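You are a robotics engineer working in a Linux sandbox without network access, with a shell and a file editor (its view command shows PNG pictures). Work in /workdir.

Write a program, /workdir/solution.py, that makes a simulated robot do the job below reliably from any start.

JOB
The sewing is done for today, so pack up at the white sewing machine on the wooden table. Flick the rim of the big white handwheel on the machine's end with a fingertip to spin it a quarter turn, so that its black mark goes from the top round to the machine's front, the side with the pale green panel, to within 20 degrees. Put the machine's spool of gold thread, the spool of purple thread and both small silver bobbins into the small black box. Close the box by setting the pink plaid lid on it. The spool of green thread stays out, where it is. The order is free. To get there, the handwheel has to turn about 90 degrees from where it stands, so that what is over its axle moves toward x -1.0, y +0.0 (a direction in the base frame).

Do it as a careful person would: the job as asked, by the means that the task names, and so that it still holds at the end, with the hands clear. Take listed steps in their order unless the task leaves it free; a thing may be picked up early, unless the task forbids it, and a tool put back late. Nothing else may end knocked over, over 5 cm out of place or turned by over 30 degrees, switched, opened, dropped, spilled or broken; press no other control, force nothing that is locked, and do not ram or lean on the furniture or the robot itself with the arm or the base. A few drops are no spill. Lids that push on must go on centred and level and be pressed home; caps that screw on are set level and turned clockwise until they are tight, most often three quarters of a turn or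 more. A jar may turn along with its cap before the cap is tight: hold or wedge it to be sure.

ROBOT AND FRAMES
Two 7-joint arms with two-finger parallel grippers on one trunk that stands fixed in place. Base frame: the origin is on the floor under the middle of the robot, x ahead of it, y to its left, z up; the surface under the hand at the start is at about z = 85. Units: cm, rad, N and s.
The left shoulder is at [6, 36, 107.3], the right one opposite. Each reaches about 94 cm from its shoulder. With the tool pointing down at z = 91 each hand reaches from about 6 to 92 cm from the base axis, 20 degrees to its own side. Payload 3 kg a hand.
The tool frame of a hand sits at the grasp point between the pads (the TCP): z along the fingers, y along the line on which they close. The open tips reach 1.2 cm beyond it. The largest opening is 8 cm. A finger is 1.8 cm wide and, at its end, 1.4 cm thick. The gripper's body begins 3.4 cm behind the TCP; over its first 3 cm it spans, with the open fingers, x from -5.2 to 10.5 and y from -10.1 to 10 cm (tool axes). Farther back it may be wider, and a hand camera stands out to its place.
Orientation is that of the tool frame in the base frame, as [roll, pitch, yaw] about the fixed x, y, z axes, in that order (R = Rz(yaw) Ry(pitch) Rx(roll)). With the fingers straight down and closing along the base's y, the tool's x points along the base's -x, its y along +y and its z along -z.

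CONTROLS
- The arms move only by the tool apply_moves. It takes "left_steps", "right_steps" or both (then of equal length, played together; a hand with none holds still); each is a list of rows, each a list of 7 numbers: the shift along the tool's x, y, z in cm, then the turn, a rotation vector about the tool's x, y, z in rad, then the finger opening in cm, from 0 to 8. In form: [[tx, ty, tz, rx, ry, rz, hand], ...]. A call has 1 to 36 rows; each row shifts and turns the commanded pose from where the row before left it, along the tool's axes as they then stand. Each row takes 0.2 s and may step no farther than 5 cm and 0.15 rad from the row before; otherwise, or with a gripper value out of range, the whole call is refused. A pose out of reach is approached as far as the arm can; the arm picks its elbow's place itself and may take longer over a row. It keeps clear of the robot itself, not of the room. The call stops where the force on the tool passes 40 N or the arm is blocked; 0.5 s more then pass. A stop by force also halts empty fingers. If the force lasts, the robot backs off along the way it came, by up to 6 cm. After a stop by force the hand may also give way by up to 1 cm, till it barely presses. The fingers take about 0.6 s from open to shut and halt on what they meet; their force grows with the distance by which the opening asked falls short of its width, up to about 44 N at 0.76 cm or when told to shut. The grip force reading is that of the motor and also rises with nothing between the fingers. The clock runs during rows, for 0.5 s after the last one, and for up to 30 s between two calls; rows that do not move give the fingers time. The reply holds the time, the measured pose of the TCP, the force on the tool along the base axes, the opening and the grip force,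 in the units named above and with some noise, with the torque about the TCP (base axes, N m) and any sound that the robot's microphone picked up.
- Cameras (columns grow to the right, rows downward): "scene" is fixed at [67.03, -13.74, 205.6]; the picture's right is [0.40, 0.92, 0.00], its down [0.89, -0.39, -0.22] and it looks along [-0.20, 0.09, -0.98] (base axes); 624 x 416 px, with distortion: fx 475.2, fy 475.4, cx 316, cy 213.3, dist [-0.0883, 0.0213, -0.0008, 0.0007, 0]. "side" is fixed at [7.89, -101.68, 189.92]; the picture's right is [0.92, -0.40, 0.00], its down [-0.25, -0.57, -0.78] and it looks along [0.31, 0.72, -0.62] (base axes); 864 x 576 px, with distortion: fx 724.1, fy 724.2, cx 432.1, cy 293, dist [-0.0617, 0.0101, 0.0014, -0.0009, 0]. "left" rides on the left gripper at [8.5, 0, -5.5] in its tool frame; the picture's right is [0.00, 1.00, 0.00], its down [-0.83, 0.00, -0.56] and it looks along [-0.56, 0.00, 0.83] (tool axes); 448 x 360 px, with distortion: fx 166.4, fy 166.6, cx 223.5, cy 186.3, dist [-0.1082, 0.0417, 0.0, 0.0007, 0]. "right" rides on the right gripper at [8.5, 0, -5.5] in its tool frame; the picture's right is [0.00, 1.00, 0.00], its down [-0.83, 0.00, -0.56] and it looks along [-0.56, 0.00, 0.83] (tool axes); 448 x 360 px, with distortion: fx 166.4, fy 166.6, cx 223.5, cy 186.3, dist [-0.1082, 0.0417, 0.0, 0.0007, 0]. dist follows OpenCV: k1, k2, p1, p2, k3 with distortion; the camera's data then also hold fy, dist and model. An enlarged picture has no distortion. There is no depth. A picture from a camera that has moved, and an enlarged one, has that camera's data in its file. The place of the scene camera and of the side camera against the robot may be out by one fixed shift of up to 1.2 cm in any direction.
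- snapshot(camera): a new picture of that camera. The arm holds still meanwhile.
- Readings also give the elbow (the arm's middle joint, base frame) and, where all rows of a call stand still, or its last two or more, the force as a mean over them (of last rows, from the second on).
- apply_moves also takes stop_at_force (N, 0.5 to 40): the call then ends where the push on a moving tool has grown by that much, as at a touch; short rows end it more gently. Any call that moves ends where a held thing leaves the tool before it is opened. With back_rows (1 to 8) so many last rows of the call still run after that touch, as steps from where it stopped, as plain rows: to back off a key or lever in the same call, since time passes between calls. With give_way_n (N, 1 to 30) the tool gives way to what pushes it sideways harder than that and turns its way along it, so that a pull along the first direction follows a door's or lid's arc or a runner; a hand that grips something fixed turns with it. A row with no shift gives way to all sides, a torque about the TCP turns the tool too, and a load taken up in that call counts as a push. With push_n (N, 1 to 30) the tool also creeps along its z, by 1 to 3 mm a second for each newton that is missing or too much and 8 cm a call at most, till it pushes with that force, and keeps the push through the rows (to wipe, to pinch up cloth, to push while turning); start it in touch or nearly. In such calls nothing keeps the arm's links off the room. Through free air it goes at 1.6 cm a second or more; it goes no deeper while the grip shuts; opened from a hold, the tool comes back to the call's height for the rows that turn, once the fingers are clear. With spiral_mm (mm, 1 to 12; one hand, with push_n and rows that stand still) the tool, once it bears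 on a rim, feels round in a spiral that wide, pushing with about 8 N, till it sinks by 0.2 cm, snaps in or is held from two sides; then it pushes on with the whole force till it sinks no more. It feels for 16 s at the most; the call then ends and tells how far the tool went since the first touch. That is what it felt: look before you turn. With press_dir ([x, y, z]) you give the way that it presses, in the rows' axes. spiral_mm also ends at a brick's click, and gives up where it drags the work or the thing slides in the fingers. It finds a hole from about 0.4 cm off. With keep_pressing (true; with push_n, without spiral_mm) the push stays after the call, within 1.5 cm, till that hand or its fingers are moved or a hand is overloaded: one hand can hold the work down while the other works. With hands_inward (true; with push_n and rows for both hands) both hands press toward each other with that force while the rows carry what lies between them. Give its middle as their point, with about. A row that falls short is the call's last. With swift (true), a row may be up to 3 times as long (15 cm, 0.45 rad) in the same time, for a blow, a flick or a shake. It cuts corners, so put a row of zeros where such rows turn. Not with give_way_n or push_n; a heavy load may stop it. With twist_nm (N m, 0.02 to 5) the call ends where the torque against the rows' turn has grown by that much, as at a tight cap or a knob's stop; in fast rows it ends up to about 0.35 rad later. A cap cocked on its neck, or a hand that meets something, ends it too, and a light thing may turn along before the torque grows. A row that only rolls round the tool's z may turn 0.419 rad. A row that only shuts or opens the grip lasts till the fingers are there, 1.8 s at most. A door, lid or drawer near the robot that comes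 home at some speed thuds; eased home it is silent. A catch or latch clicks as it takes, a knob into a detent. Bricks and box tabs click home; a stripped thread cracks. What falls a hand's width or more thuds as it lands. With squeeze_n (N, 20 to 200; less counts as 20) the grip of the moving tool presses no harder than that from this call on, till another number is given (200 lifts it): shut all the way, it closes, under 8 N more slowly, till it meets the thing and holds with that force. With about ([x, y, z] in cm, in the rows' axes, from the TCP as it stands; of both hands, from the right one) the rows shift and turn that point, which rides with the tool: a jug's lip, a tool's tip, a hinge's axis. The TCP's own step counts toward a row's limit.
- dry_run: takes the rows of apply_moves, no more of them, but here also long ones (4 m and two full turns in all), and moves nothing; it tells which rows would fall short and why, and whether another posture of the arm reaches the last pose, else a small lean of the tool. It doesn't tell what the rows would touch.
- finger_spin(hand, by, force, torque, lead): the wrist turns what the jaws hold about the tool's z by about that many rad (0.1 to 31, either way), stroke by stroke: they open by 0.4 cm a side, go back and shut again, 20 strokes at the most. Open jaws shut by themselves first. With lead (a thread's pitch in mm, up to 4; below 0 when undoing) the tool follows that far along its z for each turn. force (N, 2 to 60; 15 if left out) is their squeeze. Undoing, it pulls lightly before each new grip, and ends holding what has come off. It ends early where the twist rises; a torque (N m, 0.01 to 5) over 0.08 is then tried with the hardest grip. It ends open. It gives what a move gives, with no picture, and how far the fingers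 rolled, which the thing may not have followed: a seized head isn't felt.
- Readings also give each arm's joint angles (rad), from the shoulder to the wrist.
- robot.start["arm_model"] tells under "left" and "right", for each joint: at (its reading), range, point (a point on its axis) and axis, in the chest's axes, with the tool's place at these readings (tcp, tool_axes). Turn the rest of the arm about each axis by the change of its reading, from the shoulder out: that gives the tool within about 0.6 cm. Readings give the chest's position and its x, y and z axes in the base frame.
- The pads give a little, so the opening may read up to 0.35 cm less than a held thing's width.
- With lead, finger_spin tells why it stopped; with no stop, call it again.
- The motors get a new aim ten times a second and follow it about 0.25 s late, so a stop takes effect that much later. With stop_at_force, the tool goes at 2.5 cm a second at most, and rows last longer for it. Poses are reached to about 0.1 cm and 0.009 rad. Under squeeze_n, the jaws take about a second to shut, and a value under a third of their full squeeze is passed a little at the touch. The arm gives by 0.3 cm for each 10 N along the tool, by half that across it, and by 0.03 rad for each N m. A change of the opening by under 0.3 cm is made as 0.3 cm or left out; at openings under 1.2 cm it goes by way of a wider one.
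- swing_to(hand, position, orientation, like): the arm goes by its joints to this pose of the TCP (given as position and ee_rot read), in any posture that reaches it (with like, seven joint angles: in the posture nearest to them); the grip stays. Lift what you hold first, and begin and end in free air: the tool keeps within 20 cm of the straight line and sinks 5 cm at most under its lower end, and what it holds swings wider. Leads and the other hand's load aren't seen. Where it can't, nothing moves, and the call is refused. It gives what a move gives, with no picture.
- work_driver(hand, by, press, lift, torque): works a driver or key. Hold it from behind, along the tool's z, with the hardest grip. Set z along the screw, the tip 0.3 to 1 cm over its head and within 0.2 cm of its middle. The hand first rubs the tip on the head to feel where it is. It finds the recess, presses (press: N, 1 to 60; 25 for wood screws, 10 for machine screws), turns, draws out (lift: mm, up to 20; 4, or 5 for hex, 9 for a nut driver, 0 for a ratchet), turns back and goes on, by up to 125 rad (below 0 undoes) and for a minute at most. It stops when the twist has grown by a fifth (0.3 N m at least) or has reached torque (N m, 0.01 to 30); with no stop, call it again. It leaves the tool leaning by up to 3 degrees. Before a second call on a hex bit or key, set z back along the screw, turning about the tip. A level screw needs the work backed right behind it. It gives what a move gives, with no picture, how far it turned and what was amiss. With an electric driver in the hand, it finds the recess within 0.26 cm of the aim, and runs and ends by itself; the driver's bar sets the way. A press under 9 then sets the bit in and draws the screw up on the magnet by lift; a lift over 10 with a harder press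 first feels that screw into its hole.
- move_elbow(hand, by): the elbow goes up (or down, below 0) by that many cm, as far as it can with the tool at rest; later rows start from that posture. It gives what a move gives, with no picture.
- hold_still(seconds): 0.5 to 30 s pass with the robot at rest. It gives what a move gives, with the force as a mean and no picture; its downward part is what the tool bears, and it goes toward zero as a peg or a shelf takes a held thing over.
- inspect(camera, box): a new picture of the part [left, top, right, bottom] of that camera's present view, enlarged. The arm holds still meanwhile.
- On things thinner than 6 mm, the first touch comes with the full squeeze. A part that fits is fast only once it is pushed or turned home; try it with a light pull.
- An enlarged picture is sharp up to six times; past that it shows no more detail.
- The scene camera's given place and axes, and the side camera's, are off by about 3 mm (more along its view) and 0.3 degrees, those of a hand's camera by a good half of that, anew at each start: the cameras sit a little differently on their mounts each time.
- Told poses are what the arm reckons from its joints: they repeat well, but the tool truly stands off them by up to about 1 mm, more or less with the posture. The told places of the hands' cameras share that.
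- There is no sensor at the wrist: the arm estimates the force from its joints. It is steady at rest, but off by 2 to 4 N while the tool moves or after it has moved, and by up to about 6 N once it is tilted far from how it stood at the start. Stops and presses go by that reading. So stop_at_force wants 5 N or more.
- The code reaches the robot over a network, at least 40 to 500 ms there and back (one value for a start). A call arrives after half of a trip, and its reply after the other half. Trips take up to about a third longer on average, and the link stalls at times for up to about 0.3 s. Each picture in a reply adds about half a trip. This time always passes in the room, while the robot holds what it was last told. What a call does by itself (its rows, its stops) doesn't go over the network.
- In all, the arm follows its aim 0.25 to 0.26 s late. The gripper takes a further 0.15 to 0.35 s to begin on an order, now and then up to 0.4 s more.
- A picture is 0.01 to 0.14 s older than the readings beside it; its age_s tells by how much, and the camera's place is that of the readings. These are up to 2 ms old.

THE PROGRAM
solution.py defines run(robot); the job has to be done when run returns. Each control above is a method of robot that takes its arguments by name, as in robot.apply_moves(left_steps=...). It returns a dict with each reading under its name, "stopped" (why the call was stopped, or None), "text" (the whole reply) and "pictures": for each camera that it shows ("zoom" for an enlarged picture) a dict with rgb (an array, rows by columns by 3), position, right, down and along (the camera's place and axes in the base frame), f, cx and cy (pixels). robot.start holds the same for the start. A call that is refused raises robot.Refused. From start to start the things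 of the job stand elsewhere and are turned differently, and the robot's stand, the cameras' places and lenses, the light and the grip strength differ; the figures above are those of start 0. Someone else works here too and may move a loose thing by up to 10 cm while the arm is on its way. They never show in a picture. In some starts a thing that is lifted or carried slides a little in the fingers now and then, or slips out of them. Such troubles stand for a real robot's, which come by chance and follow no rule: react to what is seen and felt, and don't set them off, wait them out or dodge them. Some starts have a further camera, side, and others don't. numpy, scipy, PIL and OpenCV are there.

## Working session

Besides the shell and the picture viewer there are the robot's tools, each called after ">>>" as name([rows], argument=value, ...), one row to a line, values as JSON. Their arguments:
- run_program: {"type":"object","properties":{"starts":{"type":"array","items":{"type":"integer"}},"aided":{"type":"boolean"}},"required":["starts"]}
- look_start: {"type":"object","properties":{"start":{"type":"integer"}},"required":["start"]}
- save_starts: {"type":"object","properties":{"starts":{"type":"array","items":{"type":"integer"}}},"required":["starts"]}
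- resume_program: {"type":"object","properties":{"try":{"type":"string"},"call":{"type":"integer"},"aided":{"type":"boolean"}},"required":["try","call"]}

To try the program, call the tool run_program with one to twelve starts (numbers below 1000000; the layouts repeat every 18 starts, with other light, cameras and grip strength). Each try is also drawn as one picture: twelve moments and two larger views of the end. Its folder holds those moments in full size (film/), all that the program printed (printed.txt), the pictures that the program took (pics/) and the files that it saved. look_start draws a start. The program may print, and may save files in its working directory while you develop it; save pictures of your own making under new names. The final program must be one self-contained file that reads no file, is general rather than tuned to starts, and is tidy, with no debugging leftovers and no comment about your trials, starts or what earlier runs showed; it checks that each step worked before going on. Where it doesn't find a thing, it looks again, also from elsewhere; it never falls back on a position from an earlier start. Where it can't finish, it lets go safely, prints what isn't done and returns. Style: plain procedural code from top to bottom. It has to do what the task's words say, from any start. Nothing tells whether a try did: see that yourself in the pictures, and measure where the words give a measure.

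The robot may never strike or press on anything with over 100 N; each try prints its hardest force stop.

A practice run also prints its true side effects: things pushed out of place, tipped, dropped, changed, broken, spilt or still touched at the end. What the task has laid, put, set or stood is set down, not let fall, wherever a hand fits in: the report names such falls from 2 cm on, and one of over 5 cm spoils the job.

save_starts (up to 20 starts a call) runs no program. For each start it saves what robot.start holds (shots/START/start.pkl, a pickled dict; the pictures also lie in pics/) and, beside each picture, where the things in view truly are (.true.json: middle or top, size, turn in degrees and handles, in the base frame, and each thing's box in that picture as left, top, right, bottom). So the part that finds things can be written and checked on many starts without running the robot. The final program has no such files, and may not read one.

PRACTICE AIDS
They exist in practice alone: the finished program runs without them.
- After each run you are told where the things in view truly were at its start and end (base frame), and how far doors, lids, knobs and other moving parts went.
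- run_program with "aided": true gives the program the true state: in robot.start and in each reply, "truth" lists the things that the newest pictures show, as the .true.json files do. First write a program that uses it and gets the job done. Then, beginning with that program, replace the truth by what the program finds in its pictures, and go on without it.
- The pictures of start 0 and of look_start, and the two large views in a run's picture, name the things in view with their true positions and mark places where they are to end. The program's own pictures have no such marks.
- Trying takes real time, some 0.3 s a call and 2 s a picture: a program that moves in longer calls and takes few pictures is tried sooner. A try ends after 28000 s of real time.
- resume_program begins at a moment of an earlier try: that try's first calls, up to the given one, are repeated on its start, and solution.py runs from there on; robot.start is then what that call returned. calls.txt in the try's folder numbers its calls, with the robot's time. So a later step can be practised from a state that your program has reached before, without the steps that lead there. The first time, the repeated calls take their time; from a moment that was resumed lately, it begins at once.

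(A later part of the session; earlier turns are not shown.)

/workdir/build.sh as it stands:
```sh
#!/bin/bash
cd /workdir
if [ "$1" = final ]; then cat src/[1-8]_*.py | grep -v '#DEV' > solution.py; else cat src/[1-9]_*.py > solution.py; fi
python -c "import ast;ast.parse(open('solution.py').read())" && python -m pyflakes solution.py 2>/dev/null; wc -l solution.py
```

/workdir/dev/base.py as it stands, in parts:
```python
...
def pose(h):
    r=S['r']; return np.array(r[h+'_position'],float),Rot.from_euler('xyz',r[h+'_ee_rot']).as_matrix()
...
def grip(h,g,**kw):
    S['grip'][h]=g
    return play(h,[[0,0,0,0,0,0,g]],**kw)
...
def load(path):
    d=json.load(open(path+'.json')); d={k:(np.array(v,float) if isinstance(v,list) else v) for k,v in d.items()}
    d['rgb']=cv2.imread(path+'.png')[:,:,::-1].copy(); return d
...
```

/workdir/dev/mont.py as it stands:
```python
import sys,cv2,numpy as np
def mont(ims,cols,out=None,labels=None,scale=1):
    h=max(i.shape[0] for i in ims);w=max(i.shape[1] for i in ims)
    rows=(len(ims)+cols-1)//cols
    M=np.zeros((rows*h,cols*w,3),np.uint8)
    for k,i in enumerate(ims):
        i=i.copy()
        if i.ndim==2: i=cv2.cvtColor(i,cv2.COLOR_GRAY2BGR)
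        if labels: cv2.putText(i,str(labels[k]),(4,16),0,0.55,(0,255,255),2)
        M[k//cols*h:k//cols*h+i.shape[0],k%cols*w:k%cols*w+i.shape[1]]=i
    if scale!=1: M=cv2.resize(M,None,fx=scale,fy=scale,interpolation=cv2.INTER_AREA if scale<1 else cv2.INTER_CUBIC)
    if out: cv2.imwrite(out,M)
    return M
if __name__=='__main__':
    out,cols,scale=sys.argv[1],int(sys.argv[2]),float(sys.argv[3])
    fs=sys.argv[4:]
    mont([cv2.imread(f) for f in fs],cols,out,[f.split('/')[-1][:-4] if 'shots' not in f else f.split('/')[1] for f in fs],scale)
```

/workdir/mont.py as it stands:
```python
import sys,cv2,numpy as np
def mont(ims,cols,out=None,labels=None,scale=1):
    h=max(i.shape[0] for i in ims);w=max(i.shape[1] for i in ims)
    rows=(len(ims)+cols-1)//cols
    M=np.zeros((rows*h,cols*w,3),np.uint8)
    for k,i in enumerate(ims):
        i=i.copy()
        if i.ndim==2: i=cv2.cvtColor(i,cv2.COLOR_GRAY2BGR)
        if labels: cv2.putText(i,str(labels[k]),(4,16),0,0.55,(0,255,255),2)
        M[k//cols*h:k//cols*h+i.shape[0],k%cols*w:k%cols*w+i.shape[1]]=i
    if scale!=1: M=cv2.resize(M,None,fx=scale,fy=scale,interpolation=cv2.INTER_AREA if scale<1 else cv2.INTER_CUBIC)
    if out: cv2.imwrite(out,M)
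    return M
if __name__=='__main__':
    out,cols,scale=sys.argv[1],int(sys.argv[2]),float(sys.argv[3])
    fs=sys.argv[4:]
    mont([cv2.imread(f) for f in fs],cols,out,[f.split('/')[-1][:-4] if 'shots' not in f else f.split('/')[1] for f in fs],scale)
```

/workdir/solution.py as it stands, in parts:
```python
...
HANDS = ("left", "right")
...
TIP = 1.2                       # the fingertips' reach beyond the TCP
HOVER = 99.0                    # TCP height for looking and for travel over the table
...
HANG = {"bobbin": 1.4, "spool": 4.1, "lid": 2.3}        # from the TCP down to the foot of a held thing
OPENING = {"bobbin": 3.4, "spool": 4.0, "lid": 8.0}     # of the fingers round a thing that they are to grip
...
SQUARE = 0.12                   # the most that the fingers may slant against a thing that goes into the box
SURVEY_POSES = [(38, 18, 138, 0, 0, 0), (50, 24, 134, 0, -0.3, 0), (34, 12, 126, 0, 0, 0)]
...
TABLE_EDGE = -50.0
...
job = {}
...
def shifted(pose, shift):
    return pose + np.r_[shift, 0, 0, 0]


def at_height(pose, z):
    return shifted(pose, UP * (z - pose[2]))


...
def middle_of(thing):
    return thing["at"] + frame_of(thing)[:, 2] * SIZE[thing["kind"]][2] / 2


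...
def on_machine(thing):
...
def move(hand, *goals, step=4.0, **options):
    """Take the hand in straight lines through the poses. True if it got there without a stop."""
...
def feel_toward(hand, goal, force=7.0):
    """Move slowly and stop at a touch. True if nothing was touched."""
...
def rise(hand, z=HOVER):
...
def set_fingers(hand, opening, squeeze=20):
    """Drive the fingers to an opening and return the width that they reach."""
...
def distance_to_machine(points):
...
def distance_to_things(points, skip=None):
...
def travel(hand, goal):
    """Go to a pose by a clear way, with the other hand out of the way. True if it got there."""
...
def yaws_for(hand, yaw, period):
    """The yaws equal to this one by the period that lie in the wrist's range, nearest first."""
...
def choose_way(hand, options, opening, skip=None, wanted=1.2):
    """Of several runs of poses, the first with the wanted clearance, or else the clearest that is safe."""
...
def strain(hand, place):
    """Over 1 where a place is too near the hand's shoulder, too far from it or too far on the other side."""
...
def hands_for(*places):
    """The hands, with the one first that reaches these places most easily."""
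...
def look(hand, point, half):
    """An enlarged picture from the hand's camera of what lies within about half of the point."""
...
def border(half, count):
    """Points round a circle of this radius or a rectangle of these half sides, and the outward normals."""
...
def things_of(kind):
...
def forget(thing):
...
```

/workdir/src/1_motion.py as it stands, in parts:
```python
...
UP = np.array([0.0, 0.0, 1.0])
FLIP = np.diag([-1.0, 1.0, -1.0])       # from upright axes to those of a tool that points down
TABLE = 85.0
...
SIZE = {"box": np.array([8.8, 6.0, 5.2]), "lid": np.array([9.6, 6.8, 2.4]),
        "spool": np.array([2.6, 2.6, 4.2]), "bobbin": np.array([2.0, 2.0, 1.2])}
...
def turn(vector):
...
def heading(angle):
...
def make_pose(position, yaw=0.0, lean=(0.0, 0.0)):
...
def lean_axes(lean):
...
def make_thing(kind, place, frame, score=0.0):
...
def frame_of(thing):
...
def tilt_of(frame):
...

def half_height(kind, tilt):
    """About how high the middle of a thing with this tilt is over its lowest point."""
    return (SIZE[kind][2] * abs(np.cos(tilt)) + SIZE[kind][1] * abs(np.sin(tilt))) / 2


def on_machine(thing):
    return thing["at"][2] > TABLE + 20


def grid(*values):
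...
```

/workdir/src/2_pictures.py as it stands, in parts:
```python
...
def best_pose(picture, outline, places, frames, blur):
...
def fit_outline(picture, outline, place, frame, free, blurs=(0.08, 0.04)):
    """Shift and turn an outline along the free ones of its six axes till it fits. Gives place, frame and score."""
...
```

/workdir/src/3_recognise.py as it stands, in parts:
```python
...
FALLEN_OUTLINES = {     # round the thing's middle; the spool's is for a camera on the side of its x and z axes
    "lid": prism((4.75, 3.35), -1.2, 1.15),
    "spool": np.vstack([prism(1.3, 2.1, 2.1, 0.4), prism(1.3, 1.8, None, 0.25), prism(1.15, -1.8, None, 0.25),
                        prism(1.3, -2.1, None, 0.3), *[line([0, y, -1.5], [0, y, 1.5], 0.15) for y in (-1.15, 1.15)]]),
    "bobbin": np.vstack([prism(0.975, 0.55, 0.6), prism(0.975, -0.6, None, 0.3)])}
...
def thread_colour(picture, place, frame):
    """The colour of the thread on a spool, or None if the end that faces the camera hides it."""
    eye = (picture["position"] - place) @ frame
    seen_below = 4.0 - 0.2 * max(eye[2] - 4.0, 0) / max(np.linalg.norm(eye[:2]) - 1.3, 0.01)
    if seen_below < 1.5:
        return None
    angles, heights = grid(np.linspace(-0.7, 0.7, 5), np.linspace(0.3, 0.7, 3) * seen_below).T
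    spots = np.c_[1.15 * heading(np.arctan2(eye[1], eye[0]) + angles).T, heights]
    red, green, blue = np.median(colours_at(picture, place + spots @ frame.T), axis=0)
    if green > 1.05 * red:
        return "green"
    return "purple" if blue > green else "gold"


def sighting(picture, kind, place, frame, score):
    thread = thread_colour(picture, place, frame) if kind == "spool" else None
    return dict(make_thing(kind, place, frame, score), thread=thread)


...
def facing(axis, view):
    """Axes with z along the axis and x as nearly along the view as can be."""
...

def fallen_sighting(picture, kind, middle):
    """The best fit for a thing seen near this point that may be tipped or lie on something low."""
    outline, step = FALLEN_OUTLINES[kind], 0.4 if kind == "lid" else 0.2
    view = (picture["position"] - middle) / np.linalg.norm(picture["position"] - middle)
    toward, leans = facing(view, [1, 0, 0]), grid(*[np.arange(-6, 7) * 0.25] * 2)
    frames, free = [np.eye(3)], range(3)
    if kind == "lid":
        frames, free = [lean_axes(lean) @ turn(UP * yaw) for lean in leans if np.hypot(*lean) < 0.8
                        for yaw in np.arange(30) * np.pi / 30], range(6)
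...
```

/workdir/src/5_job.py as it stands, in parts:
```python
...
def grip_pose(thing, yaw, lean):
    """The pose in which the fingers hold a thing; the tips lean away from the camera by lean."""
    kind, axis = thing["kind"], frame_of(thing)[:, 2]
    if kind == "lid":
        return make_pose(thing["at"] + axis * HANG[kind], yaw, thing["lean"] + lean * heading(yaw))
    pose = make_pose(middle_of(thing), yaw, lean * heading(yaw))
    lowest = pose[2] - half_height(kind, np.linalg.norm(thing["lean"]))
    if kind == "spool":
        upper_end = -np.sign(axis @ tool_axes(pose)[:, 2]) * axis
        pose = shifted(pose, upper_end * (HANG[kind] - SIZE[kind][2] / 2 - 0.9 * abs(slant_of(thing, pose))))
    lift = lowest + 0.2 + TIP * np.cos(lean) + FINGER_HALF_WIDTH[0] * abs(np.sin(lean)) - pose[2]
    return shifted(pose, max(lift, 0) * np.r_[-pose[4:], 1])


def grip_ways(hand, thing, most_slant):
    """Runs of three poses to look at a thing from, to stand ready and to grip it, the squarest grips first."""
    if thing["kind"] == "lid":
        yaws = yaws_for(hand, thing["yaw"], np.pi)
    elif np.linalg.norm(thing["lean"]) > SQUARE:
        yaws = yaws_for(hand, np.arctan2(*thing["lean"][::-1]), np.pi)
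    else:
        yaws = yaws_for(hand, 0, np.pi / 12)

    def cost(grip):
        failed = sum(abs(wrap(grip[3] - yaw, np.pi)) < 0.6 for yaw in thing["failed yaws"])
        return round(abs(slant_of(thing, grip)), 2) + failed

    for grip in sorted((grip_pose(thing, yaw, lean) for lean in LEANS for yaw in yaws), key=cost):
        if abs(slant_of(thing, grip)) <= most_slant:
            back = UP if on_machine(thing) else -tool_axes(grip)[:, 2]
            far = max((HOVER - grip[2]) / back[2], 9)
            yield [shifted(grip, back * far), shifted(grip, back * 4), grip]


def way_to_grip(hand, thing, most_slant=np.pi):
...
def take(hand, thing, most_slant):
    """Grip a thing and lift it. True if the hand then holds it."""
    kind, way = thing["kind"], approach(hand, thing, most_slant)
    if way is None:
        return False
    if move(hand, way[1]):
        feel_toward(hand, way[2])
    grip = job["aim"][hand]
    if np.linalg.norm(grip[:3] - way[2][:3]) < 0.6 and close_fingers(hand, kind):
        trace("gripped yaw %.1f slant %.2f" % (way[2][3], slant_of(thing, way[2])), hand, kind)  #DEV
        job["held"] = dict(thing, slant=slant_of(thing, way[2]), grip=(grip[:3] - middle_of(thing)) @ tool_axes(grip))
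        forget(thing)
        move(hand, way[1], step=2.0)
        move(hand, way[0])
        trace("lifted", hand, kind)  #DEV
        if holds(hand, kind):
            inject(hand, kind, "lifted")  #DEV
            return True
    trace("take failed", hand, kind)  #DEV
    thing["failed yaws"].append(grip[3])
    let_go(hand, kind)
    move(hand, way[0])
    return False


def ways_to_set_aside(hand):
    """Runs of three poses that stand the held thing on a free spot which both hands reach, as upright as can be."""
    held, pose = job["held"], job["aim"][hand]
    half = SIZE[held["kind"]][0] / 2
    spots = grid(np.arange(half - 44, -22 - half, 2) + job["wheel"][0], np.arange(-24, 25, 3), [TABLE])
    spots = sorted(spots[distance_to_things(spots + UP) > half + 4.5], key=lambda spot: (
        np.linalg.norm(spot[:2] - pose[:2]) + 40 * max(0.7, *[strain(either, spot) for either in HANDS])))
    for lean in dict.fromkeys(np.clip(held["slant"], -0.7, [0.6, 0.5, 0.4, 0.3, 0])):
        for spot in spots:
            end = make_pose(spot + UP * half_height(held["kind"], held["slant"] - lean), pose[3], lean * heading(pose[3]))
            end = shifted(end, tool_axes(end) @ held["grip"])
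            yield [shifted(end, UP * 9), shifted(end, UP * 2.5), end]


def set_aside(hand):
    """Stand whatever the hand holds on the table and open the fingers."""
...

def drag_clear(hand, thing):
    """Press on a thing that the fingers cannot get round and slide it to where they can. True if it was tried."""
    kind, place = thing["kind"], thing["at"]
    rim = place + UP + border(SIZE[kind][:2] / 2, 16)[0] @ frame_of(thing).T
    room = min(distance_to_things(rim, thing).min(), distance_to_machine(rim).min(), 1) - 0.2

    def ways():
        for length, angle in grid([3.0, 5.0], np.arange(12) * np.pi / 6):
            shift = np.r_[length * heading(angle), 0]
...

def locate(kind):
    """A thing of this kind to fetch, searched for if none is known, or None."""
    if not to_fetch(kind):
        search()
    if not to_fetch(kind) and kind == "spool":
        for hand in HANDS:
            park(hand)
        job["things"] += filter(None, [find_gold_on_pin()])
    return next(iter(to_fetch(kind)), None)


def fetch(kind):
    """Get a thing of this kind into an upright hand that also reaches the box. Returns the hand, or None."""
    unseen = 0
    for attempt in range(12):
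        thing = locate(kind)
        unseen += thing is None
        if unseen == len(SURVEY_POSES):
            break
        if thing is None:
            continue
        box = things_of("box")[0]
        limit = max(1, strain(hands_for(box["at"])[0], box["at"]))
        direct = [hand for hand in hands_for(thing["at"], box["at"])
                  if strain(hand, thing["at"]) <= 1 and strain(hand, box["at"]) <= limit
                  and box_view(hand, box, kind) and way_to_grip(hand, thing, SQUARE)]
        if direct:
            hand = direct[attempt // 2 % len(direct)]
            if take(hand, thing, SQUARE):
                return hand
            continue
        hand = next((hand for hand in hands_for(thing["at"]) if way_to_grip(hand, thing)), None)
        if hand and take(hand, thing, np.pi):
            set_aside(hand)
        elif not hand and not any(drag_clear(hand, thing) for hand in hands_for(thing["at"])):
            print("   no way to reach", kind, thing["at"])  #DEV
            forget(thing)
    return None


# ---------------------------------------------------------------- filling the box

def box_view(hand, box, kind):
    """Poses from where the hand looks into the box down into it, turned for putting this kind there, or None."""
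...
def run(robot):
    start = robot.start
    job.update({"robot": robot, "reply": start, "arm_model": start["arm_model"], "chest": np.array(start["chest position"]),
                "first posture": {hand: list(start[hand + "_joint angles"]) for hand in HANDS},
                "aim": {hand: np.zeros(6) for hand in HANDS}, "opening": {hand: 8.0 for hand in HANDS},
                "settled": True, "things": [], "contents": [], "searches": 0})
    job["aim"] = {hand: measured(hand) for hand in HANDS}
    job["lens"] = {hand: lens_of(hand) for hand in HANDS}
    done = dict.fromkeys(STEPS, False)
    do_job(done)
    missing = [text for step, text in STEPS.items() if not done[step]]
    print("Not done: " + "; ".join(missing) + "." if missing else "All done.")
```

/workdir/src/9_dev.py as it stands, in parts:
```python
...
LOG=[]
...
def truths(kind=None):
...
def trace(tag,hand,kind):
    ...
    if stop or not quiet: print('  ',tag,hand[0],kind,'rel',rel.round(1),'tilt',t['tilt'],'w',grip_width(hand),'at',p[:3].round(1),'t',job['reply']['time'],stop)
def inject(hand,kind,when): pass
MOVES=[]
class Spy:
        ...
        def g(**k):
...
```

```bash
tail -n +21 /tmp/bash_jobs.1000/05c714c3567c/stdout; cat /tmp/bash_jobs.1000/05c714c3567c/stderr; echo; cat /tmp/a.txt; nproc; uptime
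```

```text
022_start0 box(0.60) lid(0.54) purple(0.70) green(0.69) bobbin(0.61) bobbin(0.53) 
022_start14 box(0.54) lid(0.54) green(0.68) purple(0.66) bobbin(0.60) bobbin(0.55) 
022_start22 box(0.52) lid(0.60) green(0.66) spool(0.65) bobbin(0.64) bobbin(0.49) 
022_start3 box(0.60) lid(0.52) purple(0.69) green(0.68) bobbin(0.65) bobbin(0.52) 
023_start1 box(0.52) lid(0.43) purple(0.69) green(0.64) bobbin(0.53) bobbin(0.45) 
023_start11 box(0.58) lid(0.51) green(0.66) spool(0.69) bobbin(0.47) bobbin(0.43) 
023_start12 box(0.51) lid(0.52) purple(0.65) gold(0.60|8.3) bobbin(0.55) bobbin(0.49) 
023_start13 box(0.59) lid(0.57) purple(0.69) green(0.65) bobbin(0.51) bobbin(0.43) 
023_start15 box(0.54) lid(0.53) purple(0.64) green(0.61) bobbin(0.49) bobbin(0.49) 
023_start16 box(0.50) lid(0.49) purple(0.66) green(0.65) bobbin(0.65) bobbin(0.47) 
023_start22 box(0.52) lid(0.60) green(0.67) spool(0.65) bobbin(0.65) bobbin(0.50) 
023_start5 box(0.43) lid(0.55) purple(0.68) gold(0.64|20.9) bobbin(0.65) bobbin(0.48) 
023_start8 box(0.53) lid(0.54) green(0.60) purple(0.59) bobbin(0.49) bobbin(0.44) 
MISS 023_start1 43 bobbin 54
MISS 023_start1 89 bobbin 54
MISS 023_start1 99 bobbin 54
BAD 023_start1 117 bobbin None tilt 0/54 err 0.65 score 0.38
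BAD 023_start1 118 bobbin None tilt 0/54 err 0.70 score 0.38
MISS 023_start1 119 bobbin 54
MISS 023_start1 129 bobbin 54
BAD 023_start1 147 bobbin None tilt 0/54 err 0.66 score 0.37
BAD 023_start1 148 bobbin None tilt 0/54 err 0.72 score 0.39
BAD 023_start15 52 spool green tilt 0/0 err 0.02 score 0.63
BAD 023_start15 53 spool green tilt 0/0 err 0.01 score 0.57
BAD 024_start37 58 bobbin None tilt 0/0 err 0.90 score 0.53
MISS 024_start37 69 spool 90
BAD 024_start45 56 bobbin None tilt 0/0 err 0.96 score 0.51
MISS 024_start47 104 spool 90
('bobbin', np.False_) 88 median [0.05 0.   0.52 0.34] max [0.96 0.   0.77 1.63] min [0.   0.   0.41 0.14]
('box', np.False_) 104 median [0.05 0.   0.63 0.54] max [0.21 0.   0.7  0.85] min [0.01 0.   0.56 0.32]
('spool', np.False_) 79 median [0.05 0.   0.62 0.24] max [0.2  0.   0.73 0.42] min [0.   0.   0.53 0.17]
('bobbin', True) 4 median [ 0.68 54.    0.38  0.87] max [ 0.72 54.    0.39  1.49] min [ 0.65 54.    0.37  0.7 ]
('lid', np.False_) 25 median [0.05 0.   0.56 0.55] max [0.19 0.   0.62 6.77] min [0.01 0.   0.47 0.33]
('spool', True) 26 median [0.07 0.   0.56 2.5 ] max [0.24 6.3  0.64 3.4 ] min [0.   0.   0.42 1.63]

MISS 023_start1 43 bobbin 54
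MISS 023_start1 89 bobbin 54
MISS 023_start1 99 bobbin 54
BAD 023_start1 117 bobbin None tilt 0/54 err 0.65 score 0.38
BAD 023_start1 118 bobbin None tilt 0/54 err 0.70 score 0.38
MISS 023_start1 119 bobbin 54
MISS 023_start1 129 bobbin 54
BAD 023_start1 147 bobbin None tilt 0/54 err 0.66 score 0.37
BAD 023_start1 148 bobbin None tilt 0/54 err 0.72 score 0.39
BAD 023_start15 52 spool green tilt 0/0 err 0.02 score 0.63
BAD 023_start15 53 spool green tilt 0/0 err 0.01 score 0.57
BAD 024_start37 58 bobbin None tilt 0/0 err 0.90 score 0.53
MISS 024_start37 69 spool 90
BAD 024_start45 56 bobbin None tilt 0/0 err 0.96 score 0.51
MISS 024_start47 104 spool 90
('bobbin', np.False_) 88 median [0.05 0.   0.52 0.34] max [0.96 0.   0.77 1.63] min [0.   0.   0.41 0.14]
('box', np.False_) 104 median [0.05 0.   0.63 0.54] max [0.21 0.   0.7  0.85] min [0.01 0.   0.56 0.32]
('spool', np.False_) 79 median [0.05 0.   0.62 0.24] max [0.2  0.   0.73 0.42] min [0.   0.   0.53 0.17]
('bobbin', True) 4 median [ 0.68 54.    0.38  0.87] max [ 0.72 54.    0.39  1.49] min [ 0.65 54.    0.37  0.7 ]
('lid', np.False_) 25 median [0.05 0.   0.56 0.55] max [0.19 0.   0.62 6.77] min [0.01 0.   0.47 0.33]
('spool', True) 26 median [0.07 0.   0.56 2.5 ] max [0.24 6.3  0.64 3.4 ] min [0.   0.   0.42 1.63]
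2
 09:55:27 up  4:19,  0 users,  load average: 0.63, 1.07, 1.11
```

```bash
cd /workdir && python - <<'EOF'
def sub(f,a,b):
    s=open(f).read(); assert s.count(a)==1,(f,a,s.count(a))
    open(f,'w').write(s.replace(a,b))
def between(f,a,b,new):
    s=open(f).read(); i=s.index(a); j=s.index(b,i) if b else len(s); open(f,'w').write(s[:i]+new+s[j:])
f='src/1_motion.py'
between(f,'def half_height','def on_machine','''def half_height(kind, frame):
    """How high the middle of a thing with these axes is over its lowest point."""
    along, across, up = np.abs(frame[2]) * SIZE[kind] / 2
    return up + (along + across if kind == "lid" else np.hypot(along, across))


''')
f='src/5_job.py'
sub(f,'half_height(kind, np.linalg.norm(thing["lean"]))','half_height(kind, frame_of(thing))')
sub(f,'''        for spot in spots:
            end = make_pose(spot + UP * half_height(held["kind"], held["slant"] - lean), pose[3], lean * heading(pose[3]))
''','''        height = half_height(held["kind"], turn([0, held["slant"] - lean, 0]))
        for spot in spots:
            end = make_pose(spot + UP * height, pose[3], lean * heading(pose[3]))
''')
f='src/3_recognise.py'
between(f,'    if seen_below < 1.5:','    angles, heights','''    if seen_below < 1.5 or seen_below * np.linalg.norm(eye[:2]) * picture["f"] / (eye @ eye) < 6:
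        return None
''')
between(f,'    if green > 1.05 * red:','def sighting(','''    if green > 1.05 * red:
        return "green"
    if blue > 1.03 * green:
        return "purple"
    return "gold" if red > 1.55 * blue else None


''')
between(f,'def fallen_sighting',None,'''def attitudes(kind, view):
    """The axes that a fallen thing may have, and those of its shifts and turns that its outline shows."""
    leans = grid(*[np.arange(-6, 7) * 0.25] * 2)
    if kind == "lid":
        return [lean_axes(lean) @ turn(UP * yaw) for lean in leans[np.hypot(*leans.T) < 0.8]
                for yaw in np.arange(30) * np.pi / 30], range(6)
    if kind == "spool":
        return [facing(facing(view, [1, 0, 0]) @ lean_axes(lean)[:, 2], view)
                for lean in leans[np.hypot(*leans.T) < 1.6]], range(5)
    return [np.eye(3)], range(3)


def fallen_sighting(picture, kind, middle):
    """The best fit for a thing seen near this point that may be tipped or lie on something low."""
    outline, step = FALLEN_OUTLINES[kind], 0.4 if kind == "lid" else 0.2
    view = (picture["position"] - middle) / np.linalg.norm(picture["position"] - middle)
    frames, free = attitudes(kind, view)
    across = grid(*[np.arange(-5, 6) * step] * 2, [0]) @ facing(view, [1, 0, 0]).T

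    def raised(place, frame, height):
        """The place on the same line of sight at which the thing's lowest point is so high over the table."""
        ray = picture["position"] - place
        return place + ray * (TABLE + height + half_height(kind, frame) - place[2]) / ray[2]

    place, frame = best_pose(picture, outline[::3], middle + across, frames, 0.7 * step)
    for blur in (0.6 * step, 0.06):
        places = np.vstack([raised(place, frame, height) + across[::2] * blur / step / 2
                            for height in np.arange(0, 14) * step])
        frames = [frame @ turn([0, pitch, 0]) for pitch in np.arange(-4, 5) * 0.06 * (kind != "bobbin")]
        place, frame = best_pose(picture, outline[::2], places, frames, blur)
        place, frame, score = fit_outline(picture, outline, place, frame, free, (blur, 0.7 * blur))
    frame = frame if frame[2, 2] > 0 else frame @ FLIP
    if tilt_of(frame) < (0.06 if kind == "lid" else 0.2):
        frame = turn(UP * make_thing(kind, place, frame)["yaw"])
    elif tilt_of(frame) > 1.3:
        frame = facing(frame[:, 2] * [1, 1, 0] / np.hypot(*frame[:2, 2]), view)
    if place[2] < raised(place, frame, 1.0)[2]:
        place = raised(place, frame, 0)
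    return sighting(picture, kind, place - frame[:, 2] * SIZE[kind][2] / 2, frame, score)
''')
EOF
(python dev/e_fall.py '024*' all > /tmp/a.txt 2>&1 &) ; python dev/e_col.py '02[234]*' 2>&1 | grep -v None | tail -40; cat /tmp/a.txt
```

```text
gold 114 r/g b/g r/b val
 [[1.15 0.4  1.42 0.25]
 [1.21 0.42 1.66 0.26]
 [1.29 0.58 2.21 0.36]
 [1.36 0.74 3.23 0.48]
 [1.37 0.82 3.44 0.54]]
purple 109 r/g b/g r/b val
 [[1.04 1.04 0.75 0.14]
 [1.08 1.15 0.82 0.17]
 [1.18 1.33 0.89 0.28]
 [1.29 1.54 0.97 0.44]
 [1.77 2.29 1.01 0.52]]
green 48 r/g b/g r/b val
 [[0.43 0.49 0.84 0.13]
 [0.45 0.5  0.92 0.13]
 [0.78 0.76 1.02 0.22]
 [0.82 0.81 1.07 0.27]
 [0.86 0.82 1.08 0.3 ]]
```

```bash
cd /workdir && cat /tmp/a.txt; cat > dev/slips.py <<'EOF'
exec(open('/workdir/dev/g.py').read())
for f in sorted(glob.glob('/workdir/runs/%s/log.pkl'%sys.argv[1])):
    d=pickle.load(open(f,'rb'))
    for i,m in enumerate(d.get('moves',[])):
        if 'left the tool' in (m['stopped'] or ''):
            h='left' if 'left_steps' in m['args'] else 'right'
            M=d['moves']; nxt=M[min(i+1,len(M)-1)]
            print(f.split('/')[-2],h,m['who'],'t',m['time'],'w',M[i-1][h+'_grip_width'],m[h+'_grip_width'],nxt[h+'_grip_width'],'at',np.round(m[h+'_position']))
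EOF
python dev/slips.py '02*'
```

```text
022_start0 left ['set_lid', '<genexpr>'] t 395.9 w 6.74 6.74 6.7 at [36. -3. 93.]
022_start0 left ['set_lid', '<genexpr>'] t 398.7 w 6.7 6.7 6.7 at [35. -4. 92.]
022_start14 right ['feel_toward', 'set_lid'] t 360.3 w 6.7 6.73 6.73 at [23.  2. 91.]
023_start1 left ['follow', 'travel'] t 65.6 w 1.92 1.05 0.0 at [ 48.  -3. 103.]
023_start1 left ['set_lid', '<genexpr>'] t 670.9 w 6.73 6.73 6.79 at [42. -4. 92.]
023_start11 left ['follow', 'travel'] t 303.7 w 2.48 0.96 0.0 at [ 48.   5. 103.]
023_start12 left ['take', 'fetch'] t 376.7 w 6.75 6.68 6.68 at [28.  4. 99.]
023_start15 left ['follow', 'travel'] t 201.6 w 2.46 0.5 0.0 at [ 41.  -1. 103.]
023_start16 left ['follow', 'travel'] t 204.1 w 2.48 1.49 0.0 at [ 42.  10. 109.]
023_start16 right ['set_lid', '<genexpr>'] t 379.1 w 6.7 6.67 6.73 at [22. -3. 93.]
023_start16 right ['feel_toward', 'set_lid'] t 383.4 w 6.73 6.7 7.99 at [23. -4. 91.]
023_start5 left ['set_lid', '<genexpr>'] t 328.2 w 6.73 6.73 6.7 at [22. -6. 93.]
024_start47 left ['follow', 'travel'] t 206.2 w 2.51 1.9 0.0 at [ 33. -18.  98.]
```

```bash
cd /workdir && python - <<'EOF'
def sub(f,a,b):
    s=open(f).read(); assert s.count(a)==1,(f,a,s.count(a))
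    open(f,'w').write(s.replace(a,b))
def between(f,a,b,new):
    s=open(f).read(); i=s.index(a); j=s.index(b,i) if b else len(s); open(f,'w').write(s[:i]+new+s[j:])
f='src/5_job.py'
sub(f,'''def grip_ways(''','''def failed_yaws(thing):
    """The yaws with which a hand has tried in vain to take something at this thing's place."""
    return [yaw for place, yaw in job["failures"] if np.linalg.norm((place - middle_of(thing))[:2]) < 2]


def grip_ways(''')
sub(f,'for yaw in thing["failed yaws"])','for yaw in failed_yaws(thing))')
sub(f,'''    thing["failed yaws"].append(grip[3])
''','')
between(f,'def drag_clear','def locate','''def ways_to_drag(hand, thing):
    """Runs of poses that press on a thing and slide it toward the table's middle, where the fingers get round it."""
    kind, middle = thing["kind"], middle_of(thing)
    rim = middle + border(SIZE[kind][:2] / 2, 16)[0] @ frame_of(thing).T
    shifts = [np.r_[length * heading(angle), 0] for length in (3, 5) for angle in np.arange(12) * np.pi / 6]

    def room(points):
        return min(distance_to_things(points, thing).min(), distance_to_machine(points).min(),
                   points[:, 0].min() - job["wheel"][0] - TABLE_EDGE, 1.0)

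    for shift in sorted(shifts, key=lambda shift: np.linalg.norm((middle + shift)[:2] - [job["wheel"][0] - 35, 5])):
        moved = dict(thing, at=thing["at"] + shift)
        if (room(np.vstack([rim + shift * part for part in (0.3, 0.6, 1)])) > room(rim) - 0.2
                and choose_way(hand, grip_ways(hand, moved, 0.9), OPENING[kind] + 1.5, thing)):
            for yaw in yaws_for(hand, 0, np.pi / 4):
                top = make_pose(middle + UP * (half_height(kind, frame_of(thing)) + TIP), yaw)
                yield [at_height(top, max(HOVER, top[2] + 6)), shifted(top, UP * 3), top, shifted(top, shift)]


def drag_clear(hand, thing):
    """Slide a thing away from whatever keeps the fingers from it. True if the hand has a way to try that."""
    job["opening"][hand], way = 0.0, choose_way(hand, ways_to_drag(hand, thing), 0.0, thing)
    if way is None or not travel(hand, way[0]):
        return False
    if move(hand, way[1]) and not feel_toward(hand, shifted(way[2], -0.6 * UP), 5.0):
        trace("pressed", hand, thing["kind"])  #DEV
        move(hand, at_height(way[3], job["aim"][hand][2]), step=0.5, push_n=6.0)
        trace("dragged", hand, thing["kind"])  #DEV
        thing["at"] = thing["at"] + (way[3] - way[2])[:3]
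    job["failures"] = []
    rise(hand)
    return True


def to_fetch(kind):
    """The known things of a kind that belong in or on the box, the surest and nearest first."""
    things = [thing for thing in things_of(kind) if thing["thread"] != "green"] if things_of("box") else []
    return sorted(things, key=lambda thing: (len(failed_yaws(thing)) // 3, not thing["thread"], thing["at"][0]))


''')
between(f,'def fetch(kind)','# ---------------------------------------------------------------- filling','''def direct_hands(thing):
    """The hands that can take a thing squarely and bring it to the box, the handiest first."""
    box = things_of("box")[0]
    limit = max(1, min(strain(hand, box["at"]) for hand in HANDS))
    return [hand for hand in hands_for(thing["at"], box["at"])
            if strain(hand, thing["at"]) <= 1 and strain(hand, box["at"]) <= limit
            and box_view(hand, box, thing["kind"]) and way_to_grip(hand, thing, SQUARE)]


def fetch(kind):
    """Get a thing of this kind into an upright hand that also reaches the box. Returns the hand, or None."""
    unseen = 0
    for _ in range(12):
        thing = locate(kind)
        if thing is None:
            unseen += 1
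            if unseen == len(SURVEY_POSES):
                break
            continue
        failures, direct = len(failed_yaws(thing)), direct_hands(thing)
        hands = direct or [hand for hand in hands_for(thing["at"]) if way_to_grip(hand, thing)]
        if (failures > 2 or not hands) and not on_machine(thing):
            if any(drag_clear(hand, thing) for hand in hands_for(thing["at"])):
                continue
        if not hands:
            print("   no way to reach", kind, thing["at"])  #DEV
            forget(thing)
            continue
        hand = hands[failures // 2 % len(hands)]
        if not take(hand, thing, SQUARE if direct else np.pi):
            job["failures"].append((middle_of(thing), job["aim"][hand][3]))
        elif direct:
            return hand
        else:
            set_aside(hand)
    return None


''')
sub(f,'"contents": [], "searches": 0})','"contents": [], "failures": [], "searches": 0})')
f='src/9_dev.py'
sub(f,"def inject(hand,kind,when): pass\n",'''FAULTS={}
def inject(hand,kind,when):
    if not FAULTS.get(kind): return
    mode=FAULTS[kind].pop(0)
    if mode is None: return
    rng=job.setdefault('rng',np.random.default_rng(int(job['robot'].start['pictures']['left']['rgb'].sum())))
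    W=job['wheel']; box=things_of('box')[0]; rise(hand)
    for _ in range(80):
        at={'table':np.r_[W[0]+rng.uniform(-38,-26),rng.uniform(-15,15),85],'edge':np.r_[W[0]-rng.uniform(20.5,22.5),W[1]-rng.uniform(5,16),85],
            'board':np.r_[W[0]-rng.uniform(15,19),W[1]-rng.uniform(8,18),86.6],'box':box['at']+np.r_[rng.uniform(-1,1,2)*[2,2],0]+UP*3,
            'rim':box['at']+np.r_[rng.uniform(2.5,5.5)*heading(rng.uniform(0,6.3)),0]+UP*3,
            'near':box['at']+np.r_[rng.uniform(4,9.5)*heading(rng.uniform(0,6.3)),0]}[mode]
        gap=distance_to_things(at[None]+UP)[0]-SIZE[kind][1]/2
        if mode in('table','edge','board') and gap<3 or mode=='near' and not 0.3<gap<1.2: continue
        l=-rng.uniform(0.6,1.0)*(kind=='spool')*(mode!='box' or 0.7)*(mode!='board' or rng.random()<.5); yaw=job['aim'][hand][3]+rng.uniform(-1.5,1.5)
        if mode=='near' and kind=='lid': yaw=yaws_for(hand,np.arctan2(*(at-box['at'])[1::-1])+np.pi/2,np.pi)[0]
        p=make_pose(at+UP*(HANG[kind]+(0.3 if mode=='near' else 3)),yaw,l*heading(yaw))
        if mode=='near' and kind=='lid' and distance_to_things(at+UP+border(SIZE[kind][:2]/2,16)[0]@turn(UP*yaw).T).min()<0.3: continue
        if mode=='near' and kind=='lid': p[2]+=2.0
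        if (mode=='near' or choose_way(hand,[[at_height(p,101),p]],4.0,None,0.3)) and travel(hand,at_height(p,101)):
            feel_toward(hand,p); break
    set_fingers(hand,8.0 if kind=='lid' else 4.5); job['reply']=job['robot'].hold_still(seconds=1.5)
    move(hand,make_pose(np.r_[job['aim'][hand][:2],103],job['aim'][hand][3])); set_fingers(hand,0.0)
    look(hand,np.r_[job['aim'][hand][:2],85],16)
    T=sorted(truths(kind),key=lambda t:np.linalg.norm(t['centre']-job['aim'][hand][:3]))
    print('   INJECT',kind,mode,p[:3].round(1),'now',T and (T[0]['centre'].tolist(),T[0]['tilt']),'#%d'%(len(LOG)-1))
''')
EOF
cat /tmp/a.txt; ./build.sh; cat >> solution.py <<'EOF'
FAULTS.update(bobbin=['edge',None,None,'board'],spool=['table',None,None,None,'edge'],lid=['near'])
spin_wheel=lambda: True
EOF
```

```text
MISS 024_start37 69 spool 90
MISS 024_start47 104 spool 90
('bobbin', np.False_) 34 median [0.04 0.   0.52 0.27] max [0.15 0.   0.77 1.22] min [0.   0.   0.43 0.13]
('spool', np.False_) 18 median [0.08 0.   0.62 0.17] max [0.14 0.   0.7  0.32] min [0.03 0.   0.57 0.15]
('lid', np.False_) 8 median [0.04 0.   0.55 0.35] max [0.08 0.   0.62 2.91] min [0.01 0.   0.47 0.31]
('spool', True) 26 median [0.05 0.   0.56 2.53] max [0.16 1.   0.64 3.35] min [0.   0.   0.49 2.23]
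1472 solution.py
```

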